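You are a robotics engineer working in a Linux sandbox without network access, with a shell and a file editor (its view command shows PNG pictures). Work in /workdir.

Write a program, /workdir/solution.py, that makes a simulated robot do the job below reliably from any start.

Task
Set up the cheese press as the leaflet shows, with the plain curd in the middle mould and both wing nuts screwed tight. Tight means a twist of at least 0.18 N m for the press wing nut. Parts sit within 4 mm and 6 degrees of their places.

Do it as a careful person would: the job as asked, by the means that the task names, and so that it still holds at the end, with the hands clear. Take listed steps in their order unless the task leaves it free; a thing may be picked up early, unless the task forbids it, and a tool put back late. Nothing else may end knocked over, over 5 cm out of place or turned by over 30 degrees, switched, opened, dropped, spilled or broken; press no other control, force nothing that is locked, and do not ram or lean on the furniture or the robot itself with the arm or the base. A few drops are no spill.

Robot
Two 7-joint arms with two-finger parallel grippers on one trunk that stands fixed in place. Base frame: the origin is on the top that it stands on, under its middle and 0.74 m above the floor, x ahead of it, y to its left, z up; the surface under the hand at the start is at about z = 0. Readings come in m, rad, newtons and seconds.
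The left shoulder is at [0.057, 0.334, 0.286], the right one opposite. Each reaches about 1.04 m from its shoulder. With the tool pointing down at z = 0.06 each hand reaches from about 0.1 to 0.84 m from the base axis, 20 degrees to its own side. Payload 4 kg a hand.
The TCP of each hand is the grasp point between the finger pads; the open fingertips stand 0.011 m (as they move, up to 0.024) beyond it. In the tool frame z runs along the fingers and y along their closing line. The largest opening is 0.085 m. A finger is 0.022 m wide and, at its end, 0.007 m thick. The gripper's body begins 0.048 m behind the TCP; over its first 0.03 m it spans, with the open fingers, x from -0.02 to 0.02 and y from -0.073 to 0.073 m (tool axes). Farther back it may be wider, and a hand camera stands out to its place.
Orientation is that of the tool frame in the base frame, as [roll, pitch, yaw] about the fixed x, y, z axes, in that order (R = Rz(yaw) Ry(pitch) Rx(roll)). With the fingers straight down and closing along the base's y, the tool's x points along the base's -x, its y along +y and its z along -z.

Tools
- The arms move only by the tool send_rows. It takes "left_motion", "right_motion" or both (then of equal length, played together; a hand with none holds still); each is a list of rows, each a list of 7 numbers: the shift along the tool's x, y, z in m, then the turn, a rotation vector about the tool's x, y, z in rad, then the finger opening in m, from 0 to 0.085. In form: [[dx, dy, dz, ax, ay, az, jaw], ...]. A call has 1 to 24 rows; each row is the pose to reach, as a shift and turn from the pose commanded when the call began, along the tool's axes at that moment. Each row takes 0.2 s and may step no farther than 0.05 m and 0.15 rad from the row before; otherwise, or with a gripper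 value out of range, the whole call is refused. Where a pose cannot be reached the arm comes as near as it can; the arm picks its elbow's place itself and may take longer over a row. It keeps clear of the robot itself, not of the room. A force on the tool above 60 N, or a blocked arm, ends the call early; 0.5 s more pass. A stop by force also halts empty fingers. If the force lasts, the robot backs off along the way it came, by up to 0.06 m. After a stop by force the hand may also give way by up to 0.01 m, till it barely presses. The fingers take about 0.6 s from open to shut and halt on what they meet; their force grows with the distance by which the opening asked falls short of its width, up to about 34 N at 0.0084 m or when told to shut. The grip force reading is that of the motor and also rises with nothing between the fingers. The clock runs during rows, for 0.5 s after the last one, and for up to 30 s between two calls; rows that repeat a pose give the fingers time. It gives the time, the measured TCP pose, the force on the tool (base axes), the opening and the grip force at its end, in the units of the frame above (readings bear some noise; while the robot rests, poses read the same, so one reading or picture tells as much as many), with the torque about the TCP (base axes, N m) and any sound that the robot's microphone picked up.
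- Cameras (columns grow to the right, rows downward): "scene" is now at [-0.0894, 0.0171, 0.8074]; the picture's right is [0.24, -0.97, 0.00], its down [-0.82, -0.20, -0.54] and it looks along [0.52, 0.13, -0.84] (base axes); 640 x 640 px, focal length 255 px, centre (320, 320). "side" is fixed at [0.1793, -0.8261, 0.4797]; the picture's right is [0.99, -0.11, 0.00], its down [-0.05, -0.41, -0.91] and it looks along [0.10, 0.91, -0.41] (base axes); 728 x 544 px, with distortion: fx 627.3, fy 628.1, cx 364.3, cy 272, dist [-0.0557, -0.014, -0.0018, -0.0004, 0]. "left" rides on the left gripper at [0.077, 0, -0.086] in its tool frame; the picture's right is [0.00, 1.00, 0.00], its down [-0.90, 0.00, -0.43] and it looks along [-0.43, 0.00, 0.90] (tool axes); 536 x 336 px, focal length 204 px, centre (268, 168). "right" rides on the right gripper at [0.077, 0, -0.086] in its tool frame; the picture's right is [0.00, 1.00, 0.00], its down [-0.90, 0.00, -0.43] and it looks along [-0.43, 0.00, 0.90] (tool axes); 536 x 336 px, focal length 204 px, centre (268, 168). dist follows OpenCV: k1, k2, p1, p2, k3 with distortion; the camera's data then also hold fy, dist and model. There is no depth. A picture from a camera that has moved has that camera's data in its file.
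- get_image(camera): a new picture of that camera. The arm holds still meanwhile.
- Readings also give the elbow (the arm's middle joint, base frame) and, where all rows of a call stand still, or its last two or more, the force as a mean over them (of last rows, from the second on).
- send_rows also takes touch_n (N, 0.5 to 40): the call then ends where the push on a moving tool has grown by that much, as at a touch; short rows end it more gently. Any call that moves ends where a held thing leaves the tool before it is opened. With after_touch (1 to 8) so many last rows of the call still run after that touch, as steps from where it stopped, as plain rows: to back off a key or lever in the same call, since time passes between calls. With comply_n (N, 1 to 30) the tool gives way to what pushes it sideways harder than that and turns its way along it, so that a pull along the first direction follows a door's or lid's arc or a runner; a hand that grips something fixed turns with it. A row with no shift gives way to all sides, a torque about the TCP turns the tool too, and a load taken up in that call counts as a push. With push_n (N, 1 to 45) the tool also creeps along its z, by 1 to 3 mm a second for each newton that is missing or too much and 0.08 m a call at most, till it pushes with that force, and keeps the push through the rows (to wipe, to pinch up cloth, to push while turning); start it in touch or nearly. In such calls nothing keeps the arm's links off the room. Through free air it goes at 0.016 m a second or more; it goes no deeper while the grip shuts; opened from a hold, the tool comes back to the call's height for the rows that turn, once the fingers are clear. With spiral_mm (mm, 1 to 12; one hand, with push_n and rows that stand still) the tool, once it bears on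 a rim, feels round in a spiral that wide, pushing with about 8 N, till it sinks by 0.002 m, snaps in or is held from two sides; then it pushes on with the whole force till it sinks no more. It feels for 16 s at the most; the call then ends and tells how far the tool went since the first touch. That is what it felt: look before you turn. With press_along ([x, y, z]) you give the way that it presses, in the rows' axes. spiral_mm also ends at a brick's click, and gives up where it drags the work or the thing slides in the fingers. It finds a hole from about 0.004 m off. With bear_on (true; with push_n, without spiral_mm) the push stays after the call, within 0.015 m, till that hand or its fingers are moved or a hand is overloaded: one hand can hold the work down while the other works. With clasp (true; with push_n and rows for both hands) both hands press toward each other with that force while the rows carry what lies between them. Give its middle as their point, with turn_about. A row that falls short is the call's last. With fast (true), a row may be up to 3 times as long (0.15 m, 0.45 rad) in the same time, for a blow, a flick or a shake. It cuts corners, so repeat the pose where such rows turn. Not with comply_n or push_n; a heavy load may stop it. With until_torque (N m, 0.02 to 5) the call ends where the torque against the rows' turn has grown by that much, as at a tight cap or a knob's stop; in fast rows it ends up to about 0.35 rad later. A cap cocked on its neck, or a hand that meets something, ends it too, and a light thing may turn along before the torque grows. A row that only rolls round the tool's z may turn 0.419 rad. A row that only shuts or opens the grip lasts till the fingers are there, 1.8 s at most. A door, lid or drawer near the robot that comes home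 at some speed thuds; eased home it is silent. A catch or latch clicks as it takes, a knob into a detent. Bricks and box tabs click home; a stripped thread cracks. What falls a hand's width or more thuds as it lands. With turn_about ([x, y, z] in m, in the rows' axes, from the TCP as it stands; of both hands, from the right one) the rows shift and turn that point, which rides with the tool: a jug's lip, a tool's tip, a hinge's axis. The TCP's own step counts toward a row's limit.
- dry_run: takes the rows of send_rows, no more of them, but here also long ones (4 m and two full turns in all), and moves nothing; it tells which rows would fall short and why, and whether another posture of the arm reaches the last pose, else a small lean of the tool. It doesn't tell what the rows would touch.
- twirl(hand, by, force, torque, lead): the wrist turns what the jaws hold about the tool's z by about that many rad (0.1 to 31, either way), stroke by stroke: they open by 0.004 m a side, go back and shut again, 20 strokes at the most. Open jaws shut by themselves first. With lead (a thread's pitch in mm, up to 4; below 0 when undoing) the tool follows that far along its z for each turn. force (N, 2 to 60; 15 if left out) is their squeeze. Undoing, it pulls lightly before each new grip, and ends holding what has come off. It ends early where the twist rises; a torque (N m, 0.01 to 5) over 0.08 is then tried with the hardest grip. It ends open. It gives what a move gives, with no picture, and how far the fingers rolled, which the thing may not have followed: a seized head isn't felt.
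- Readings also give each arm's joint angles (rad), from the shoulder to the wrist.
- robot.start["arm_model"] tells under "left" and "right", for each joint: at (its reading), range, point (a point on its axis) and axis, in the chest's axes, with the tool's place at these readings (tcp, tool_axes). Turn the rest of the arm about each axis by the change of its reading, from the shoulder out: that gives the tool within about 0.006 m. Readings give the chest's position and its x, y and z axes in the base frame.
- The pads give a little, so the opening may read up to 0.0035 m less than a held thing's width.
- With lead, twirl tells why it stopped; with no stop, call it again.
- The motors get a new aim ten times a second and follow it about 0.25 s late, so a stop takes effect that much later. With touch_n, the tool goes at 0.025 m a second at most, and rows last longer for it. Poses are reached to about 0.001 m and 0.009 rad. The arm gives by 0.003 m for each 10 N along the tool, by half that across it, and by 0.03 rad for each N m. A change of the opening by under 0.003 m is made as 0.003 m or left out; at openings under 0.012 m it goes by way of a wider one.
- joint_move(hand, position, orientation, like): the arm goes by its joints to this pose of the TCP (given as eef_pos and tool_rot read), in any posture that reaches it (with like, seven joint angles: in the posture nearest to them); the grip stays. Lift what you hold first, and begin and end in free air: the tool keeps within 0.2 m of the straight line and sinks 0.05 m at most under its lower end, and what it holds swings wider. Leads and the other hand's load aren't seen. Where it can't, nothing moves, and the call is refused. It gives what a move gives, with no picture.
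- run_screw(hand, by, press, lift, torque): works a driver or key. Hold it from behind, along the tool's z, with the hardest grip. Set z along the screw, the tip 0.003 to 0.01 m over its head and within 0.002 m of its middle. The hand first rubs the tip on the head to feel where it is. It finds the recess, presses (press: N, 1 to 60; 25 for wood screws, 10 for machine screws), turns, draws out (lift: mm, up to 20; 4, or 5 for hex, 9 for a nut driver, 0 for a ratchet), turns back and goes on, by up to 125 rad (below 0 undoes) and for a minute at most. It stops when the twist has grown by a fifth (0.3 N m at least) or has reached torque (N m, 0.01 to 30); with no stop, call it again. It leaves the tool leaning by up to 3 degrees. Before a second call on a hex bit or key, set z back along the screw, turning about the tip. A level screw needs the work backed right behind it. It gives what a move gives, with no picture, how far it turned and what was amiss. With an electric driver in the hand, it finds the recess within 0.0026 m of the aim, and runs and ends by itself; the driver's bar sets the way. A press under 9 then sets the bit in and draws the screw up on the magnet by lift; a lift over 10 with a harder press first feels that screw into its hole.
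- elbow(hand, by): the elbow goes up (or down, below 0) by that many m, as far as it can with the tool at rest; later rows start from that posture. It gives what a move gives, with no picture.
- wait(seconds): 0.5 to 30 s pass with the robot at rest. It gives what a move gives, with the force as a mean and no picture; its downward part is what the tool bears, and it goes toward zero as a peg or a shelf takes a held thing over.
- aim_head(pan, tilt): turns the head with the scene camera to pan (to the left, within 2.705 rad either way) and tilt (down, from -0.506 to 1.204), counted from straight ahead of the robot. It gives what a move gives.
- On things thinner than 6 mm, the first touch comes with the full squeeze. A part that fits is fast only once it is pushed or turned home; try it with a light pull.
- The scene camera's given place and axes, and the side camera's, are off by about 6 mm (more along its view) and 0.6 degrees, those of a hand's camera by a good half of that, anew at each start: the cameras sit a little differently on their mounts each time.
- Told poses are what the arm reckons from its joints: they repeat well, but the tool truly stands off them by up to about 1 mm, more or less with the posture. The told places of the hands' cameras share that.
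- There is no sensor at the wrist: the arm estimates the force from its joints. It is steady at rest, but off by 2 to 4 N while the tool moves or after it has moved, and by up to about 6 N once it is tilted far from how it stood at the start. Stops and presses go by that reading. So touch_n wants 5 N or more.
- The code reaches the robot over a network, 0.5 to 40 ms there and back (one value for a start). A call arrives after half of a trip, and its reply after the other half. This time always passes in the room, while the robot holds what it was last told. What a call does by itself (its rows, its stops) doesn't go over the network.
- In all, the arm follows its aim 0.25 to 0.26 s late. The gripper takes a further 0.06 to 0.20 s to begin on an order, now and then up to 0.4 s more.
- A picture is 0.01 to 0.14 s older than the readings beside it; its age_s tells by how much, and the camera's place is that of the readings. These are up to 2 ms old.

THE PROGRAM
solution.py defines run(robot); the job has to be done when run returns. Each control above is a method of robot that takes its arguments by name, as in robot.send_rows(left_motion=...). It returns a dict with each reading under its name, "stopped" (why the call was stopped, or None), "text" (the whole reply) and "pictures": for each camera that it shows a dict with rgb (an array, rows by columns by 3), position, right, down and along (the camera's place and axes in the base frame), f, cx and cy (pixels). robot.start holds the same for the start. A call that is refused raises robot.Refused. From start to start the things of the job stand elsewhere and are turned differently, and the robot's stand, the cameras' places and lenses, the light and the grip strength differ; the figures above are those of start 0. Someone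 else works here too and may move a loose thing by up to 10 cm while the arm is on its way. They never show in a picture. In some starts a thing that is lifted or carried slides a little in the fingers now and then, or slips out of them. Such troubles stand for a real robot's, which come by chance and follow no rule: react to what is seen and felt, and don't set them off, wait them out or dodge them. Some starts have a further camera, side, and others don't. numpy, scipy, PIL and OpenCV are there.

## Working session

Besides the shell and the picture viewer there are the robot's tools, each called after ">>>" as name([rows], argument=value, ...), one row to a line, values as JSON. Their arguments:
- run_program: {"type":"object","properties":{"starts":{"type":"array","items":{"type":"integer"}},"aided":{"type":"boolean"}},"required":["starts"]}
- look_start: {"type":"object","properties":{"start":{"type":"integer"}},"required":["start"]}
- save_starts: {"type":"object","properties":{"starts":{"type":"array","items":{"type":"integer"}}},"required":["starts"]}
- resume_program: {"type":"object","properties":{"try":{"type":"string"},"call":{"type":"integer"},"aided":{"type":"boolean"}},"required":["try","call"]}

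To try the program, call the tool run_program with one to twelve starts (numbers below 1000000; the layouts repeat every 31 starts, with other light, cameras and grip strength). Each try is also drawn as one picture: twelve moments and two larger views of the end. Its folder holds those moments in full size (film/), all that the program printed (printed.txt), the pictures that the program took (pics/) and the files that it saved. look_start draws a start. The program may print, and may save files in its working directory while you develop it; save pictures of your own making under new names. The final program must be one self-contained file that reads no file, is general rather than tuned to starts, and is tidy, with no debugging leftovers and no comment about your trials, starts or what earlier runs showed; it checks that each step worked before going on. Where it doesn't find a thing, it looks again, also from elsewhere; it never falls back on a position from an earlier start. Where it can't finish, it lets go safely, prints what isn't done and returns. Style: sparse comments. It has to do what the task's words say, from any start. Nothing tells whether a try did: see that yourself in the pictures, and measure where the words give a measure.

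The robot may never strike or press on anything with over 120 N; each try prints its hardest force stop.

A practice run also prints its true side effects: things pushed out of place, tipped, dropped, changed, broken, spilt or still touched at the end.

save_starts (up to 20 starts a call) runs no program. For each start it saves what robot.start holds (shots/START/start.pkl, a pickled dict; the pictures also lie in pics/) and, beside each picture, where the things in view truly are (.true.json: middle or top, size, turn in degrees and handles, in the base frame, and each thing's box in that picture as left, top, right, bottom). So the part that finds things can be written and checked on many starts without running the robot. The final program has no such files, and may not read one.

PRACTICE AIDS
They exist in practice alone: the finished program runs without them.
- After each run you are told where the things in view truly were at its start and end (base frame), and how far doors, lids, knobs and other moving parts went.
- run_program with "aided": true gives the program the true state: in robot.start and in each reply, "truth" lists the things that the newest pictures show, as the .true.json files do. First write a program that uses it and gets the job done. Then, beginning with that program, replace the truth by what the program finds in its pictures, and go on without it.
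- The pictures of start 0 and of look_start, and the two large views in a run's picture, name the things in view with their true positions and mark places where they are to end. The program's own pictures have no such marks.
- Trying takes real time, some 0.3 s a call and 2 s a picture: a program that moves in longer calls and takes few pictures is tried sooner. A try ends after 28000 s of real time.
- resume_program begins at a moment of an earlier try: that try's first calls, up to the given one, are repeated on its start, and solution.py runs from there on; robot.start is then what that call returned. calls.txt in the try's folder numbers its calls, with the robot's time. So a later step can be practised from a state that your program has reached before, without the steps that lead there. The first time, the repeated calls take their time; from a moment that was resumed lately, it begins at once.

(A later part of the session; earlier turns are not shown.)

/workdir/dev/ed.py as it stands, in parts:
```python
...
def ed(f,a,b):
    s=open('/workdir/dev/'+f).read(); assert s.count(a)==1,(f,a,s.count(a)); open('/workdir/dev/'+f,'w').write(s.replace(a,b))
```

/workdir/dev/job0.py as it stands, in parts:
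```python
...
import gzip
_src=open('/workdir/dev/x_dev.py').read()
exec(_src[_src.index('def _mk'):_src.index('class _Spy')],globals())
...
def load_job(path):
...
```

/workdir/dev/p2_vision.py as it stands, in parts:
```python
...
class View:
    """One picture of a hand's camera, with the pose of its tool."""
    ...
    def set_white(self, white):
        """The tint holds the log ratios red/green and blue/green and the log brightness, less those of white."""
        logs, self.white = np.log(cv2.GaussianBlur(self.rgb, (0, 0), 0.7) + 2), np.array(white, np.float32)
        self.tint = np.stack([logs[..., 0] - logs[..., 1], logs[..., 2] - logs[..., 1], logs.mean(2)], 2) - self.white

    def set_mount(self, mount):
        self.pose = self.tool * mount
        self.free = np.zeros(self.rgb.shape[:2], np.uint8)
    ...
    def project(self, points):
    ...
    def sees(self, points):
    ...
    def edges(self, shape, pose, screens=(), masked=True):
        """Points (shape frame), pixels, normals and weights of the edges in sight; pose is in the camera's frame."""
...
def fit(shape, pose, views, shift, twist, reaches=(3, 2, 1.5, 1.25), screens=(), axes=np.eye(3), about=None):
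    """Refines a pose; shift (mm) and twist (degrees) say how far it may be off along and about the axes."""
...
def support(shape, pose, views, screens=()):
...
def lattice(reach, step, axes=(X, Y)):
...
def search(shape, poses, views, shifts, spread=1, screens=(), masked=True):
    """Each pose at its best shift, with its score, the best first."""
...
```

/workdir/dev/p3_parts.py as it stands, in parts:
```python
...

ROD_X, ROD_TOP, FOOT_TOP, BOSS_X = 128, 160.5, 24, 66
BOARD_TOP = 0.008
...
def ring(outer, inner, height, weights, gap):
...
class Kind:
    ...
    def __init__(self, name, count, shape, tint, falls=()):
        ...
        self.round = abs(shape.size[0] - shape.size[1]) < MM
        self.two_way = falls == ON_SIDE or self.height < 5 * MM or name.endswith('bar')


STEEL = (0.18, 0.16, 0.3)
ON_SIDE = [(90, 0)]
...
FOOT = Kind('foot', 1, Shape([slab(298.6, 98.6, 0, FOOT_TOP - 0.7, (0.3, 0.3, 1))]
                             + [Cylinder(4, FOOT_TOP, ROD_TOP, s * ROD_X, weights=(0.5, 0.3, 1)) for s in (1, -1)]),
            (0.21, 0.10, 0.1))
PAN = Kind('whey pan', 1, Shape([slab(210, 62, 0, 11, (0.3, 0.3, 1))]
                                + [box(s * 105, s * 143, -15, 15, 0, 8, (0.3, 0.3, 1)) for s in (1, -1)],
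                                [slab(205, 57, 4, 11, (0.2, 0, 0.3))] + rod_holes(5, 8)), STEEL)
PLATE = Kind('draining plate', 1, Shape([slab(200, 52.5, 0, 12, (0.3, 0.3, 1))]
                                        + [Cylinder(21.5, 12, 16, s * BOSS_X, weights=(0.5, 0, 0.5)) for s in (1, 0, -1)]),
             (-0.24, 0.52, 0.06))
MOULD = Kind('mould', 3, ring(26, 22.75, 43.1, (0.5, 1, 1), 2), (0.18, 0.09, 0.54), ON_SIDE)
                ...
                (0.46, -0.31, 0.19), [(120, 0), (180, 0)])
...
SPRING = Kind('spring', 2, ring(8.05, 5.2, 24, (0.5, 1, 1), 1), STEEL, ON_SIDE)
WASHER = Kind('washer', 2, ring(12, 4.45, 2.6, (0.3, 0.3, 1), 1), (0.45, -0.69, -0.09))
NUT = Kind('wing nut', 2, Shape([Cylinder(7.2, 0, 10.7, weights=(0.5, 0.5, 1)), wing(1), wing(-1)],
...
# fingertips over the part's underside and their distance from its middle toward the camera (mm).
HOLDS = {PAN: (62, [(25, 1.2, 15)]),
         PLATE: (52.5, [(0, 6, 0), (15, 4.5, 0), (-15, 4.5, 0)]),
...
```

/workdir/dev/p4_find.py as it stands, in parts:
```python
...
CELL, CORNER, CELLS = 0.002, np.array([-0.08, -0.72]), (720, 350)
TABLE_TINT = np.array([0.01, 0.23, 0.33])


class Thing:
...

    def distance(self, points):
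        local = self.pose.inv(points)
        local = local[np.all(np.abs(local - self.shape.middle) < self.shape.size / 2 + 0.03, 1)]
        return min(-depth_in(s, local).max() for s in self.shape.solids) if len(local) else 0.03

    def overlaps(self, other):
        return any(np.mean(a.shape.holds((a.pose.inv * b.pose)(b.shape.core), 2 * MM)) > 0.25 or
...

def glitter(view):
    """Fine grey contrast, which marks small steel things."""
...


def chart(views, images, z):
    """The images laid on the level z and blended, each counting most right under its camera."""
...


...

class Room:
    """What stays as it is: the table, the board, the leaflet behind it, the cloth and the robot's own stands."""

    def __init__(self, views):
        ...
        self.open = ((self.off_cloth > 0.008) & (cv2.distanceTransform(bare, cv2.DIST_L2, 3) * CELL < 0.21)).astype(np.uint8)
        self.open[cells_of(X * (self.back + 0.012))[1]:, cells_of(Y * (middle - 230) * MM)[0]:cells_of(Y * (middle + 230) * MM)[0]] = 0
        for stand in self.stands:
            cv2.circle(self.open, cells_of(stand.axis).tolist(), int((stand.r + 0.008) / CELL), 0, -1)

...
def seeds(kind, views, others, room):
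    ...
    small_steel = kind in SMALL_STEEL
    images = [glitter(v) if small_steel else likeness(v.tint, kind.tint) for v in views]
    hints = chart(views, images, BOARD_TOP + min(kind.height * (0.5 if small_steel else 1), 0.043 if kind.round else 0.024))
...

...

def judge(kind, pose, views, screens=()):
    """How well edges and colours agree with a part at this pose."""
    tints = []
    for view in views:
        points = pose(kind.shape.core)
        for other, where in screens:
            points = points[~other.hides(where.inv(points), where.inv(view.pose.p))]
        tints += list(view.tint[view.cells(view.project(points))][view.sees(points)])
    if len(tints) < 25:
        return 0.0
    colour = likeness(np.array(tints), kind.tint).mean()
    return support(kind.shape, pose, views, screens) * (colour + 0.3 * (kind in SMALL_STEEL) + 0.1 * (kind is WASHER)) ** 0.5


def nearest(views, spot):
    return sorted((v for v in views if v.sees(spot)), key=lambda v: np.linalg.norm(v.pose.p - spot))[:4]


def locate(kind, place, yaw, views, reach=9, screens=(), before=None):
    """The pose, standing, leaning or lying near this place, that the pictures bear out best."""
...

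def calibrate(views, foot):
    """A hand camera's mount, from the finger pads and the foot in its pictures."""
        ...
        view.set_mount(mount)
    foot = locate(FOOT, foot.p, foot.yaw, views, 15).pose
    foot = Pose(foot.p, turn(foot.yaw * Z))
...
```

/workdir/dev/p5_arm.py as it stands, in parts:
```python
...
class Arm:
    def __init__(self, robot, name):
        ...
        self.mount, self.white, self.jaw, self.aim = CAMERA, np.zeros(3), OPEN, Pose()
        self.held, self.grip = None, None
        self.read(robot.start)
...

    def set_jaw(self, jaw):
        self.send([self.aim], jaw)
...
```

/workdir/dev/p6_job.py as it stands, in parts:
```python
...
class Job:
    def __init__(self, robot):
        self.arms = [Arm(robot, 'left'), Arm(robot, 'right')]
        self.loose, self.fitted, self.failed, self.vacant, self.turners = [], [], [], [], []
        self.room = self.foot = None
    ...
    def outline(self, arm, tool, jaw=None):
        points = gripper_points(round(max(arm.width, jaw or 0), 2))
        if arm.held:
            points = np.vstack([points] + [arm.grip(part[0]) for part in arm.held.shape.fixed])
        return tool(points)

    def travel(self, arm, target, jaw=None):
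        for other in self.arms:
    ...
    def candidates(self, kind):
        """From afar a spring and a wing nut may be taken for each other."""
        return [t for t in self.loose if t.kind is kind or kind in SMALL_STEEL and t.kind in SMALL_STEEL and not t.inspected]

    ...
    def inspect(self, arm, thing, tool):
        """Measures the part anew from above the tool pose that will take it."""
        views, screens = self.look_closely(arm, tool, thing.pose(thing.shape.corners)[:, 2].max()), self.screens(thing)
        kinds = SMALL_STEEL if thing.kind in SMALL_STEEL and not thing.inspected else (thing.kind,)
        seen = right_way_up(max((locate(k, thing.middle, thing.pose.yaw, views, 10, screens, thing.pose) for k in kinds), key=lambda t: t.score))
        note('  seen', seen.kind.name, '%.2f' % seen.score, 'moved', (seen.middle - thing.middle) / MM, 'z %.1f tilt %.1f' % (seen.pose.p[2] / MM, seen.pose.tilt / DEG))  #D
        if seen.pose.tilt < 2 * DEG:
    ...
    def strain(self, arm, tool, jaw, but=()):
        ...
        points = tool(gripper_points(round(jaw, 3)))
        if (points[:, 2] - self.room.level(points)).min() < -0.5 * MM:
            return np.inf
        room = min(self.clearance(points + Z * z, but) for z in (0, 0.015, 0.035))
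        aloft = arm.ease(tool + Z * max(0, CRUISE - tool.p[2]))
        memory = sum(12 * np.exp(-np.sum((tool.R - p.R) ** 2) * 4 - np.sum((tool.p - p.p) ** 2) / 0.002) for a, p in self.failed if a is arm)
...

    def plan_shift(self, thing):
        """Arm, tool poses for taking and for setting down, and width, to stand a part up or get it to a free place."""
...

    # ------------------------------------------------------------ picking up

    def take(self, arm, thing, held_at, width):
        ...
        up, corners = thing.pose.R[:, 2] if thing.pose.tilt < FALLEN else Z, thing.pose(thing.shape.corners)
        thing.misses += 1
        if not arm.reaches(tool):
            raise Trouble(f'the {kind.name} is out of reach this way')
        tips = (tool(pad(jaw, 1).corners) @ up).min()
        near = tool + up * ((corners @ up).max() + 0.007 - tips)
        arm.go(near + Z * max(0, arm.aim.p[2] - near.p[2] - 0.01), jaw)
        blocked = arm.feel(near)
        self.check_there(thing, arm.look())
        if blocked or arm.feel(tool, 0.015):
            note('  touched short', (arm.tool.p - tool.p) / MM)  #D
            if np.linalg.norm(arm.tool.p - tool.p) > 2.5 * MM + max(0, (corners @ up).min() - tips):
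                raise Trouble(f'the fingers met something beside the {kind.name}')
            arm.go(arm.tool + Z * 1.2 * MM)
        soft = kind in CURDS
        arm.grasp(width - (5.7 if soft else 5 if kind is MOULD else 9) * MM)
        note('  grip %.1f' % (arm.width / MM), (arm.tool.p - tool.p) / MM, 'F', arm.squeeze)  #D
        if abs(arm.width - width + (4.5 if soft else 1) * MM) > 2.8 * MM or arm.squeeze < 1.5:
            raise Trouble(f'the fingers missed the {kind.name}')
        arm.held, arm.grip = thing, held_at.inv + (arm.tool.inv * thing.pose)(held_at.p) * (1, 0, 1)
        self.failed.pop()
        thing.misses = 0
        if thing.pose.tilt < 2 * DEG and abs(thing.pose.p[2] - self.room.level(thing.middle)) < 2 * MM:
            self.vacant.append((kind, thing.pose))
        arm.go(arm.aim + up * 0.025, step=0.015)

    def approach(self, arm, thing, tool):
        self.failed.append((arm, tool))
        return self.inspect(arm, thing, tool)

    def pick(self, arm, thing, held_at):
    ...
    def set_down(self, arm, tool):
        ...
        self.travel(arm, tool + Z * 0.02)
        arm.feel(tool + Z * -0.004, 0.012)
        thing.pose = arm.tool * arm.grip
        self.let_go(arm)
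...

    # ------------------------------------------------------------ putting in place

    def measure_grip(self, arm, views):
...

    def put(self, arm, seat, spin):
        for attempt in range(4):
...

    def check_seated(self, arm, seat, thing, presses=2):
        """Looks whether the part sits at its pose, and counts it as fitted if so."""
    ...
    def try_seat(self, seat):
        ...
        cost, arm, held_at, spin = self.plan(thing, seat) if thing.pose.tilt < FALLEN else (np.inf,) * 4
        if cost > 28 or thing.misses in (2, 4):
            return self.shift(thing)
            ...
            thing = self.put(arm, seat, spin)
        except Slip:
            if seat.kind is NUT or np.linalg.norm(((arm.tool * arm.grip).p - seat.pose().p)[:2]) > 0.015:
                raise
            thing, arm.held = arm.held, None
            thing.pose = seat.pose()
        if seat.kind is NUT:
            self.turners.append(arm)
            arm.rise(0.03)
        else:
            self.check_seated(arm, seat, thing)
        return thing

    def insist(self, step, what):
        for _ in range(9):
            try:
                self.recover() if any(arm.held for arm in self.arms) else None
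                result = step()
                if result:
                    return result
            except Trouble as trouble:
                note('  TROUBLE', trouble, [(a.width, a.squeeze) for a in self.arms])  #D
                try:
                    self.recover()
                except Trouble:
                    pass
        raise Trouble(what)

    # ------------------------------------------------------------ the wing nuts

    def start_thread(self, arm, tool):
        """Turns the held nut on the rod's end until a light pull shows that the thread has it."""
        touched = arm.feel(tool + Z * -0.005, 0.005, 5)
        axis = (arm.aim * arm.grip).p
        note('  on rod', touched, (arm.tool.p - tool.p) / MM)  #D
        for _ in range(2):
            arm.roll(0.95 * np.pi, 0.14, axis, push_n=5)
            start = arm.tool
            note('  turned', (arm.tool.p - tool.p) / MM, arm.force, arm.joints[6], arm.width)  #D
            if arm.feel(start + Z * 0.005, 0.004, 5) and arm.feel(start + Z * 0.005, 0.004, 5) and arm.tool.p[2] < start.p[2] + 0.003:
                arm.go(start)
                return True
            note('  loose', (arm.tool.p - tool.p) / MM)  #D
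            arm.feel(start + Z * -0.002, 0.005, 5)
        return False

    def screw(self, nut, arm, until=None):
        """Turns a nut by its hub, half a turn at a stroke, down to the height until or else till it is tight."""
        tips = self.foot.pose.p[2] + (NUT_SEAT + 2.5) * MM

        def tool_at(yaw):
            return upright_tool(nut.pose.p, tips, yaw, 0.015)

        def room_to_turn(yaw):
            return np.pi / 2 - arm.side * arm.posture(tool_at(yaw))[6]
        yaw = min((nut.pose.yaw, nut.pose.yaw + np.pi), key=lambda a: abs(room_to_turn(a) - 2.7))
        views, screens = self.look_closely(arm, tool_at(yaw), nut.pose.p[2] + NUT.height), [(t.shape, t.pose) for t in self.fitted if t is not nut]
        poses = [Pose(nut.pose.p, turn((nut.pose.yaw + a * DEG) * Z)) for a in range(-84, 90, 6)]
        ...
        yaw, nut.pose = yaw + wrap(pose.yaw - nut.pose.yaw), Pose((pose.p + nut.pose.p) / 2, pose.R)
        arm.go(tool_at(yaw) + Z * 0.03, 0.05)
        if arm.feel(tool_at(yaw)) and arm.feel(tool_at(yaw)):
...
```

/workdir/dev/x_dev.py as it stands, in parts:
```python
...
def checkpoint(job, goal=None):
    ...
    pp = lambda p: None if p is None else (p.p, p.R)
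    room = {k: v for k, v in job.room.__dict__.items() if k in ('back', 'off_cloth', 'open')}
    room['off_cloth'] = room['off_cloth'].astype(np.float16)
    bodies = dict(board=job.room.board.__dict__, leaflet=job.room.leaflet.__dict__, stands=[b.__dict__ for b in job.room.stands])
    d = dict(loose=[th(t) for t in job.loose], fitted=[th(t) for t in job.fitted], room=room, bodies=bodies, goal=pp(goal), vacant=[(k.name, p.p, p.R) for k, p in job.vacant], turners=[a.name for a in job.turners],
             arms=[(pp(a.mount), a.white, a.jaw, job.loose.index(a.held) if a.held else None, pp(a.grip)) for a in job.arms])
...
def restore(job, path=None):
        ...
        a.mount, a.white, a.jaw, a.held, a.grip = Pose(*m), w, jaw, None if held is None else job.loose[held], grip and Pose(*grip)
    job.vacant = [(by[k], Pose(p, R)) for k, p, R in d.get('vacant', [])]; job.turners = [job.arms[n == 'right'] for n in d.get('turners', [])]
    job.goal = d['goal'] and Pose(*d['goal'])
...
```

View /workdir/pics/a.png

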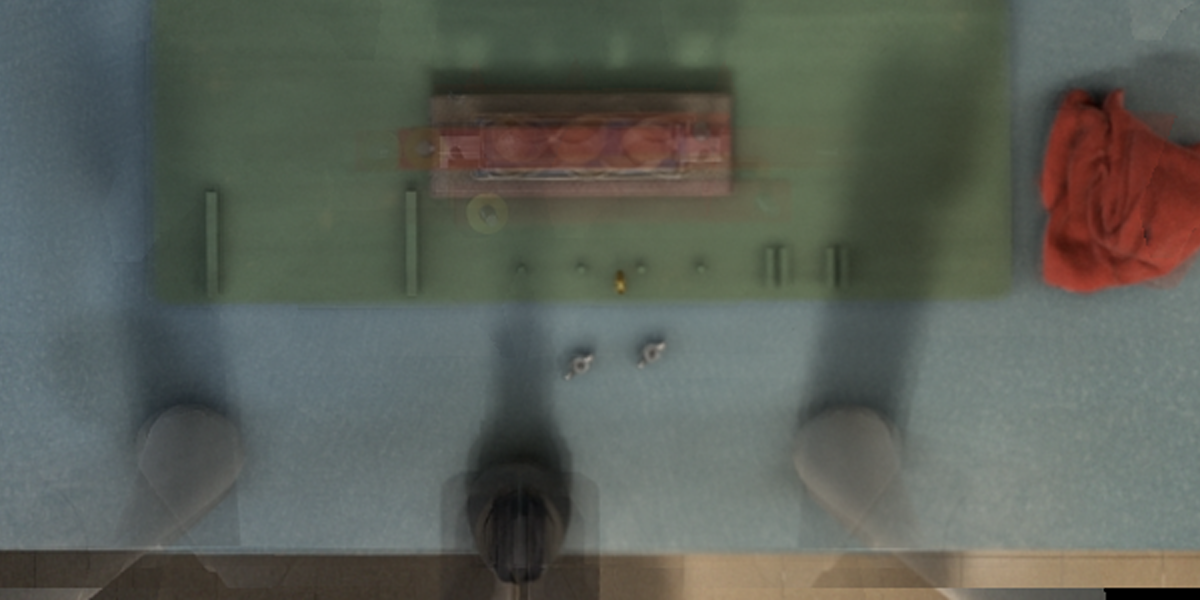

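```bash
cd /workdir; cat > /tmp/e.py <<'EOF'
from dev.ed import ed
import re
def between(f,a,b,new):
    s=open('/workdir/dev/'+f).read(); i=s.index(a); j=s.index(b,i); open('/workdir/dev/'+f,'w').write(s[:i]+new+s[j:])
f='p2_vision.py'
ed(f,'''logs.mean(2)], 2) - self.white
''','''logs.mean(2)], 2) - self.white
        light, grey = self.tint[..., 2], np.exp(-np.sum((self.tint[..., :2] - STEEL[:2]) ** 2, 2) / 0.06)
        self.glitter = (np.abs(light - cv2.GaussianBlur(light, (0, 0), 2.5)).clip(0, 0.5) * 3 * grey).astype(np.float32)
''')
ed(f,'''"""The tint holds the log ratios red/green and blue/green and the log brightness, less those of white."""''',
'''"""Tint: log red/green, log blue/green and log brightness, less those of white. Glitter: fine grey contrast."""''')
f='p3_parts.py'
ed(f,"(0.45, -0.69, -0.09))","(0.45, -0.69, -0.09), ON_SIDE)")
ed(f,"falls == ON_SIDE or self.height < 5 * MM or name.endswith('bar')","falls == ON_SIDE or name.endswith('bar')")
ed(f,"ROD_X, ROD_TOP, FOOT_TOP, BOSS_X = 128, 160.5, 24, 66","ROD_X, ROD_TOP, THREAD_END, FOOT_TOP, BOSS_X = 128, 160.5, 134.5, 24, 66")
ed(f,"{PAN: (62, [(25, 1.2, 15)]),","{PAN: (62, [(25, 1.2, 15), (15, 1.2, 24)]),")
f='p4_find.py'
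between(f,'def glitter(view)','def chart(','')
ed(f,"[glitter(v) if small_steel","[v.glitter if small_steel")
ed(f,"TABLE_TINT = np.array([0.01, 0.23, 0.33])\n","")
ed(f,'''        self.open[cells_of(X * (self.back + 0.012))[1]:, cells_of(Y * (middle - 230) * MM)[0]:cells_of(Y * (middle + 230) * MM)[0]] = 0
''','''        (j0, i0), (j1, _) = cells_of(np.array([[self.back / MM - 4, middle + y] for y in (-240, 240)]) * MM)
        self.open[i0:, j0:j1] = 0
        self.spots = [np.array([self.back - x, middle * MM + y, BOARD_TOP]) for x in (0.065, 0.11, 0.155) for y in np.arange(-7, 8) * 0.05]
''')
ed(f,'''    def distance(self, points):
        j, i = cells_of(points).clip(0, np.array(CELLS) - 1).T
        cloth = np.maximum(self.off_cloth[i, j] + 0.4 * (points[:, 2] - 0.03).clip(0), points[:, 2] - 0.11)
        return min(cloth.min(), *(-depth_in(body, points).max() for body in [self.leaflet] + self.stands))
''','''    def distance(self, points):
        cloth = np.maximum(lookup(self.off_cloth, points) + 0.4 * (points[:, 2] - 0.03).clip(0), points[:, 2] - 0.11)
        low = points[points[:, 2] < BOARD_TOP - MM, :2]
        beside = (low @ self.board.normals[:4, :2].T - self.board.offsets[:4]).max(1).min(initial=1)
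        return min(cloth.min(), beside, *(-depth_in(body, points).max() for body in [self.leaflet] + self.stands))
''')
ed(f,'''class Room:''','''def lookup(plan, points):
    j, i = cells_of(points).clip(0, np.array(CELLS) - 1).T
    return plan[i, j]


class Room:''')
between(f,'def judge(','def nearest(','''def judge(kind, pose, views, screens=()):
    """How well edges and colours agree with a part at this pose."""
    tints, glitter = [], []
    for view in views:
        points = pose(kind.shape.core)
        for other, where in screens:
            points = points[~other.hides(where.inv(points), where.inv(view.pose.p))]
        cells = view.cells(view.project(points[view.sees(points)]))
        tints, glitter = tints + list(view.tint[cells]), glitter + list(view.glitter[cells])
    if len(tints) < 25:
        return 0.0
    colour = likeness(np.array(tints), kind.tint).mean() + 0.1 * (kind is WASHER)
    if kind in SMALL_STEEL:
        colour = (colour + 0.3) * min(1, np.mean(glitter) / 0.38) ** 3
    return support(kind.shape, pose, views, screens) * colour ** 0.5


''')
between(f,'def locate(','def calibrate(','''def locate(kinds, place, yaw, views, reach=9, screens=(), bottom=0.0):
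    """The kind and the pose, standing, leaning or lying near this place, that explain most in the pictures."""
    spot = np.r_[place[:2], max(0.02, place[2])]
    views, found = nearest(views, spot), [(0, Thing(kinds[0], Pose(spot)))]
    if not views:
        return found[0][1]
    step = np.linalg.norm(views[0].pose.p - spot) / views[0].f * 1.6 / MM
    heights = np.array([0, 4, 8, 13, 18]) * MM + (bottom - 0.008) * (bottom > 0.024)
    shifts = np.vstack([lattice(reach, step) + z * Z for z in heights])
    for kind, (turns, bonus, twist) in itertools.product(kinds, ((standing, 1.1, 0.3), (leaning, 1, 6), (lying, 1, 6))):
        shape = kind.shape
        poses = [Pose(np.r_[(place - R @ shape.middle)[:2], -(shape.corners @ R.T)[:, 2].min()], R) for R in turns(kind, yaw)]
        for _, pose in search(shape, poses, views, shifts, 1, screens)[:2]:
            pose = fit(shape, pose, views, 3, (twist, twist, 6), (2, 1.5, 1.25), screens)
            thing = Thing(kind, pose, bonus * judge(kind, pose, views, screens))
            found.append((thing.score * sum(v.edges(shape, v.pose.inv * pose, screens)[3].sum() for v in views) ** 0.6, thing))
    return max(found, key=lambda f: f[0])[1]


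def detect(wanted, views, others, room):
    """Looks for the wanted kinds (one entry a piece) clear of the other things; the large ones come first."""
    wanted, found = list(wanted), []
    for group in ([FOOT], [PAN, PLATE, WOOD_BAR, RED_BAR], [MOULD, *CURDS, FOLLOWER, WASHER], [SPRING]):
        hopes = [locate(lookalikes(kind), place, yaw, views) for kind in group if kind in wanted
                 for place, yaw in seeds(kind, views, others + found, room)]
        for thing in sorted(hopes, key=lambda t: -t.score):
            sure = thing.score > (0.25 if thing.kind in (*SMALL_STEEL, WASHER) else 0.36) and lookup(room.open, thing.middle)
            if sure and thing.kind in wanted and not any(thing.overlaps(t) for t in others + found):
                wanted.remove(thing.kind)
                found.append(thing)
    return found


''')
ed(f,"def nearest(views","def lookalikes(kind):\n    return SMALL_STEEL if kind in SMALL_STEEL else (kind,)\n\n\ndef nearest(views")
ed(f,"foot = locate(FOOT, foot.p","foot = locate([FOOT], foot.p")
ed('x_dev.py',"('back', 'off_cloth', 'open')","('back', 'off_cloth', 'open', 'spots')")
ed('x_dev.py'," vacant=[(k.name, p.p, p.R) for k, p in job.vacant],","")
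ed('x_dev.py',"job.vacant = [(by[k], Pose(p, R)) for k, p, R in d.get('vacant', [])]; ","job.room.__dict__.setdefault('spots', [np.array([job.room.back - x, job.foot.pose.p[1] + y, BOARD_TOP]) for x in (0.065, 0.11, 0.155) for y in np.arange(-7, 8) * 0.05]); ")
f='p5_arm.py'
ed(f,'''    def set_jaw(self, jaw):''','''    def wriggle(self, start, depth, radius, force=12):
        """Goes down from the start in small circles, so that an edge can't stay caught on a step."""
        self.follow([start + radius * (k < 20) * turn(k * np.pi / 3 * Z)[:, 0] + -depth * k / 20 * Z for k in range(21)], touch_n=force)

    def set_jaw(self, jaw):''')
f='p6_job.py'
ed(f,"self.failed, self.vacant, self.turners = [], [], [], [], []","self.failed, self.turners = [], [], [], []")
ed(f,"locate(FOOT, foot.p","locate([FOOT], foot.p")
between(f,"        views, screens = self.look_closely(arm, tool, thing.pose(thing","        note('  seen'",'''        heights = thing.pose(thing.shape.corners)[:, 2]
        views, screens = self.look_closely(arm, tool, heights.max()), self.screens(thing)
        seen = right_way_up(locate(lookalikes(thing.kind), thing.middle, thing.pose.yaw, views, 10, screens, heights.min()))
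''')
ed(f,'''        if (points[:, 2] - self.room.level(points)).min() < -0.5 * MM:
            return np.inf
        room = min(self.clearance(points + Z * z, but) for z in (0, 0.015, 0.035))
''','''        if points[:, 2].min() < -0.5 * MM:
            return np.inf
        room = min(self.clearance(points + Z * z, but) for z in (0, 0.015, 0.035))
        room = min(room, self.room.distance(tool(gripper_points(round(max(0, jaw - 0.007), 3)))))
''')
between(f,"    def plan_shift(","    # ------------------------------------------------------------ picking up",'''    def shift_grasps(self, thing):
        """Cost, arm, tool pose and width of each way to take a part only to move it, with the turn that rights it."""
        kind, pose = thing.kind, thing.pose
        fallen, floor = pose.tilt > FALLEN, self.room.level(thing.middle)
        axis = unit(np.cross(pose.R[:, 2], Z)) if FALLEN < pose.tilt < 170 * DEG else pose.R[:, 1]
        width, z, places = HOLDS[kind][0] * MM, kind.height / 2, (0, 0.04, -0.04) if kind.long else (0,)
        if kind is NUT:
            width, z, places = (0.0395, 0.0135, (0,)) if fallen else (0.0035, 0.0145, (0.0185, -0.0185))
        if kind is FOLLOWER:
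            width, z = 0.044, 0.006
        leans = np.array([0] if kind is NUT and not fallen else [0, -15, 15, -35, 35, 55]) * DEG
        for arm, spin, lean, x in itertools.product(self.arms, (0, np.pi) if fallen else spins(kind), leans, places):
            R, point = down(np.arctan2(axis[1], axis[0]) - np.pi / 2 + spin, lean), pose(np.array([x, 0, z]))
            beyond = min(4 * MM, (point[2] - floor - 0.6 * MM - 0.011 * abs(np.sin(lean))) / np.cos(lean))
            tool = Pose(point + (beyond - tip(width)) * R[:, 2], R)
            cost = self.strain(arm, tool, opening(width), [thing]) + abs(lean) + 50 * abs(x) * kind.long + 8 * (beyond < 2 * MM)
            most = lean + 40 * DEG if spin else 60 * DEG - lean
            for angle in {min(pose.tilt, most - less * DEG) for less in (0, 20, 40)} if fallen else (0,):
                yield cost + 10 * fallen * max(0, pose.tilt - angle - 10 * DEG), arm, tool, width, axis * angle

    def plan_shift(self, thing):
        """Arm, tool poses for taking and for setting down, and width, to stand a part up or get it to a free place."""
        kind, pose, found = thing.kind, thing.pose, [(np.inf, None, None, None, 0)]
        spots = [p for p in self.room.spots if self.clearance(p + Z * 0.01 + Cylinder.ring(8) * 0.02, [thing]) > 0.029]
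        spots = sorted((p for p in spots if np.linalg.norm(p - thing.middle) > 0.03), key=lambda p: np.linalg.norm(p - thing.middle))
        yaws = np.arange(0, 2, 1 if kind.long else 0.25) * np.pi + (self.foot.pose.yaw - pose.yaw) * kind.long
        for cost, arm, tool, width, righting in sorted(self.shift_grasps(thing), key=lambda g: g[0])[:8]:
            part = pose.turned(righting) if pose.tilt > FALLEN else Pose(pose.p, turn(pose.yaw * Z))
            for spot, yaw in itertools.product(spots[:12:1 if kind.long else 3], yaws):
                if cost > min(f[0] for f in found):
                    break
                end = part.turned(yaw * Z)
                end = end + (spot - end(kind.shape.middle)) * (1, 1, 0)
                low = np.vstack([end(kind.shape.corners), (end * pose.inv * tool)(pad(width, 1).corners)])[:, 2].min()
                end = end + Z * (spot[2] - low)
                if self.clearance(end(np.vstack([kind.shape.corners, kind.shape.core])), [thing]) > 0.008:
                    last = end * pose.inv * tool
                    strain = self.strain(arm, last + Z * MM, opening(width), [thing])
                    found.append((cost + strain + 2 * np.linalg.norm(last.p - tool.p), arm, tool, last, width))
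        cost, arm, tool, last, width = min(found, key=lambda f: f[0])
        if cost > 60:
            thing.misses += 1
            raise Trouble(f'the {kind.name} is out of reach')
        note('  shift', arm.name, 'cost %.1f' % cost, tool.p, '%.0f' % (180 - tool.tilt / DEG), last.p, '%.0f' % (180 - last.tilt / DEG))  #D
        return arm, tool, last, width

''')
between(f,"        thing.misses += 1\n        if not arm.reaches","    def approach(",'''        if not arm.reaches(tool):
            raise Trouble(f'the {kind.name} is out of reach this way')
        thing.misses += 1
        tips = (tool(pad(jaw, 1).corners) @ up).min()
        near = tool + up * ((corners @ up).max() + 0.007 - tips)
        arm.go(near + Z * max(0, arm.aim.p[2] - near.p[2] - 0.01), jaw)
        blocked = arm.feel(near)
        self.check_there(thing, arm.look())
        flat = kind is WASHER and corners[:, 2].max() < self.room.level(thing.middle) + 0.0045
        if blocked or arm.feel(tool + Z * -0.004 * flat, 0.008 if flat else 0.015):
            note('  touched short', (arm.tool.p - tool.p) / MM)  #D
            if (arm.tool.p - tool.p) @ up > 2.5 * MM + max(0, (corners @ up).min() - tips):
                raise Trouble(f'the fingers met something beside the {kind.name}')
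            arm.rise(0.8 * MM if flat else 1.2 * MM)
        soft = kind in CURDS
        arm.grasp(width - (5.7 if soft else 5 if kind is MOULD else 9) * MM)
        note('  grip %.1f' % (arm.width / MM), (arm.tool.p - tool.p) / MM, 'F', arm.squeeze)  #D
        if abs(arm.width - width + (4.5 if soft else 1) * MM) > 2.8 * MM or arm.squeeze < 1.5 or arm.width < 1.5 * MM:
            raise Trouble(f'the fingers missed the {kind.name}')
        arm.held, arm.grip = thing, held_at.inv + (arm.tool.inv * thing.pose)(held_at.p) * (1, 0, 1)
        self.failed.pop()
        thing.misses = 0
        if self.over_press(arm):
            self.draw_out(arm)
        else:
            arm.go(arm.aim + up * 0.025, step=0.015)

''')
ed(f,'''        arm.feel(tool + Z * -0.004, 0.012)
        thing.pose = arm.tool * arm.grip''','''        arm.feel(tool + Z * -0.002, 0.012, 6)
        thing.pose = arm.tool * arm.grip''')
ed(f,'''    # ------------------------------------------------------------ putting in place
''','''    def over_press(self, arm):
        return np.all(np.abs(self.foot.pose.inv((arm.tool * arm.grip)(arm.held.shape.middle))[:2]) < (0.145, 0.03))

    def draw_out(self, arm):
        """Lifts the held part clear of the rods with little force; where it is fast, it is left there."""
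        bottom = (arm.tool * arm.grip)(arm.held.shape.corners)[:, 2].min()
        target = arm.aim + Z * max(0.012, self.foot.pose.p[2] + (ROD_TOP + 8) * MM - bottom)
        for _ in range(4):
            arm.feel(target, 0.025, 8)
            if arm.tool.p[2] > target.p[2] - 0.003:
                return
            if arm.held.kind is not NUT:
                arm.wriggle(arm.aim, -0.004, MM, 8)
        arm.held.pose = arm.tool * arm.grip
        self.let_go(arm)
        raise Trouble('a part is stuck on the press')

    # ------------------------------------------------------------ putting in place
''')
between(f,"    def put(self","    def check_seated(",'''    def lower(self, arm, seat, tool, lowest):
        """Slides the part down to the height lowest over its seat; returns whether it got there."""
        tool = tool + (arm.aim.p - tool.p) * (1, 1, 0) * (np.linalg.norm((arm.aim.p - tool.p)[:2]) > 1.2 * MM)
        step, near = THREAD_END * MM - seat.offset[2], max(lowest, 0.004)
        if seat.on_rod and step > 0 and not arm.feel(tool + Z * (step + 0.003), 0.025, 10):
            arm.wriggle(arm.aim, 0.007, MM)
        for k in range(4):
            if arm.tool.p[2] - tool.p[2] > near + 0.002:
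                arm.feel(tool + Z * near, 0.025, 10)
            height = arm.tool.p[2] - tool.p[2]
            if height > near + 0.002 and seat.kind not in CURDS:
                note('  caught', height / MM, arm.force)  #D
                arm.wriggle(tool + Z * (height + MM), 0.006, (1 + 0.3 * k) * MM)
        if lowest + 0.0015 < arm.tool.p[2] - tool.p[2] < near + 0.003:
            arm.feel(tool + Z * (lowest or -0.003), 0.008, 6)
        note('  down', (arm.tool.p - tool.p) / MM, arm.force)  #D
        return arm.tool.p[2] - tool.p[2] < near + 0.003

    def put(self, arm, seat, spin):
        thing = arm.held
        for attempt in range(4):
            goal = self.line_up(arm, seat, Pose(R=turn(spin * Z)))
            tool = goal * arm.grip.inv
            lowest = self.release_height(tool, arm.width + 0.008)
            if self.enter(arm, seat, tool, lowest, attempt) and (seat.kind is NUT or self.lower(arm, seat, tool, lowest)):
                thing.pose = Pose((arm.tool * arm.grip).p, turn((arm.tool * arm.grip).yaw * Z)) if seat.kind is NUT else goal
                self.let_go(arm)
                return thing
            if seat.on_rod:
                self.draw_out(arm)
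            else:
                arm.go(arm.aim + Z * 0.012, step=0.005)
        raise Trouble(f'the {seat.kind.name} does not go in')

    def press_down(self, arm, seat, place):
        """Pushes a spring or a washer that hangs on its rod down with the fingertips."""
        tool = min((upright_tool(place, seat.pose().p[2] + seat.kind.height, yaw, 0.012) for yaw in SPINS), key=lambda p: -arm.ease(p))
        self.travel(arm, tool + Z * (seat.depth + 0.012), 0.012)
        arm.settle(tool + Z * (seat.depth + 0.008), np.zeros((1, 3)), 0.5 * MM)
        if arm.feel(tool, 0.01, 8) and arm.tool.p[2] > tool.p[2] + 0.003:
            arm.wriggle(arm.aim, 0.003, 1.2 * MM)
            arm.feel(tool, 0.01, 8)
        note('  pressed', (arm.tool.p - tool.p) / MM)  #D
        arm.rise(seat.depth + 0.01)

''')
ed(f,'''            if arm.held:
                self.set_down(arm, arm.held.pose * arm.grip.inv)
''','''            if arm.held:
                if self.over_press(arm):
                    self.draw_out(arm)
                self.set_down(arm, arm.taken_at)
''')
ed(f,'''        self.failed.pop()
        thing.misses = 0
''','''        self.failed.pop()
        thing.misses, arm.taken_at = 0, arm.tool
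''')
ed('p5_arm.py',"self.held, self.grip = None, None","self.held = self.grip = self.taken_at = None")
ed(f,"if cost > 28 or thing.misses in (2, 4):","if cost > 28 or thing.misses % (2 if thing.kind is NUT else 3) == (1 if thing.kind is NUT else 2):")
between(f,"        except Slip:\n            if seat.kind is NUT","    def insist(",'''        except Slip:
            thing, part = arm.held, arm.tool * arm.grip
            if np.linalg.norm((part.p - seat.pose().p)[:2]) > 0.015:
                raise
            thing.pose, arm.held = Pose(seat.pose().p + Z * 0.007, turn(part.yaw * Z)) if seat.kind is NUT else seat.pose(), None
            arm.set_jaw(HOLDS[seat.kind][0] * MM + 0.011)
        if seat.kind is not NUT:
            self.check_seated(arm, seat, thing)
        elif self.find_nut(arm, thing, arm.aim) > 0.2:
            self.turners.append(arm)
        else:
            self.loose.remove(thing)
            raise Trouble('the wing nut is not on its rod')
        return thing

''')
between(f,"    def insist(","    # ------------------------------------------------------------ the wing nuts",'''    def insist(self, step, what):
        for _ in range(14):
            try:
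                result = step()
                if result:
                    return result
            except Trouble as trouble:
                note('  TROUBLE', trouble, [(a.width, a.squeeze) for a in self.arms])  #D
                for _ in range(3):
                    with contextlib.suppress(Trouble):
                        self.recover()
                        break
                if any(arm.held for arm in self.arms):
                    break
        raise Trouble(what)

''')
between(f,"    def start_thread(","    def screw(",'''    def start_thread(self, arm, tool):
        """Turns the held nut on the rod's end; returns whether a light pull shows that the thread has it."""
        touched = arm.feel(tool + Z * -0.005, 0.005, 5)
        note('  on rod', touched, (arm.tool.p - tool.p) / MM)  #D
        arm.roll(np.clip(2.2 - arm.side * arm.joints[6], 0.2, 3.05), 0.14, (arm.aim * arm.grip).p, push_n=5)
        note('  turned', (arm.tool.p - tool.p) / MM, arm.force, arm.joints[6], arm.width)  #D
        start = arm.tool
        touched = arm.feel(start + Z * 0.008, 0.005, 7)
        if touched and arm.force[2] > -4:
            arm.feel(arm.aim + Z * 0.005, 0.005, 6)
        note('  pulled', touched, (arm.tool.p - start.p) / MM, arm.force)  #D
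        return arm.tool.p[2] < start.p[2] + 0.0018

    def find_nut(self, arm, nut, tool):
        """Measures a nut on its rod from above the tool pose; returns how well it was seen."""
        if arm.tool.p[2] < 0.21:
            arm.rise(0.025)
        views, screens = self.look_closely(arm, tool, nut.pose.p[2] + NUT.height), self.screens(nut)
        poses = [Pose(nut.pose.p, turn((nut.pose.yaw + a * DEG) * Z)) for a in range(-84, 90, 6)]
        shifts = np.vstack([lattice(2, 1) + Z * z * MM for z in (-3, -1.5, 0, 1.5, 3)])
        pose = fit(NUT.shape, search(NUT.shape, poses, views, shifts, 1, screens)[0][1], views, 1, (0.1, 0.1, 4), screens=screens)
        note('  nut', (pose.p - nut.pose.p) / MM, 'z %.1f' % ((pose.p[2] - self.foot.pose.p[2]) / MM), 'yaw %.0f' % (wrap(pose.yaw - nut.pose.yaw) / DEG), 'judge %.2f' % judge(NUT, pose, views, screens))  #D
        snap('nut', views, [(NUT.shape, pose)])  #D
        nut.pose = Pose((pose.p + nut.pose.p) / 2, turn(pose.yaw * Z))
        return judge(NUT, pose, views, screens)

''')
between(f,"        views, screens = self.look_closely(arm, tool_at(yaw)","        arm.go(tool_at(yaw) + Z * 0.03, 0.05)",'''        self.find_nut(arm, nut, tool_at(yaw))
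        yaw += wrap(nut.pose.yaw - yaw, np.pi)
''')
ed(f,"return [t for t in self.loose if t.kind is kind or kind in SMALL_STEEL and t.kind in SMALL_STEEL and not t.inspected]","return [t for t in self.loose if t.kind is kind or t.kind in lookalikes(kind) and not t.inspected]")
EOF
./py /tmp/e.py && ./mk dev/x_dev.py && python -m pyflakes solution.py 2>/dev/null | head; cat > /tmp/a.py <<'EOF'
from dev.job0 import *
job=load_job('023_start25/state901.pkl')
V=[View(p,Pose(a,b),0.085,Pose(a,b).inv*Pose(c,d),w) for p,a,b,c,d,w in pickle.load(open('/tmp/v25.pkl','rb'))]
job.loose=[]; t0=time.time(); job.take_stock(V)
for t in job.loose: print(t.kind.name,t.middle*1e3,t.pose.tilt/DEG,t.score)
for t in job.loose[:2]:
    t0=time.time(); a,tool,last,w=job.plan_shift(t); print(a.name,tool.p,180-tool.tilt/DEG,last.p,180-last.tilt/DEG,w,time.time()-t0)
EOF
./py /tmp/a.py
```

```text
1642 solution.py
wing nut [151.14 -60.95   9.38] 0.012936110268799086 0.511810251451808
wing nut [ 162.96 -133.48    8.18] 0.013015471858144778 0.49847892143604616
wing nut [ 166.33 -126.45   21.  ] 0.027563435915713193 0.2518015328622188
left [ 0.14 -0.05  0.04] 0.0 [0.36 0.19 0.04] 0.012936110296976722 0.0035 1.1485965251922607
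left [ 0.18 -0.15  0.03] 0.0 [ 0.36 -0.27  0.04] 0.01301547185815366 0.0035 0.534731388092041
```

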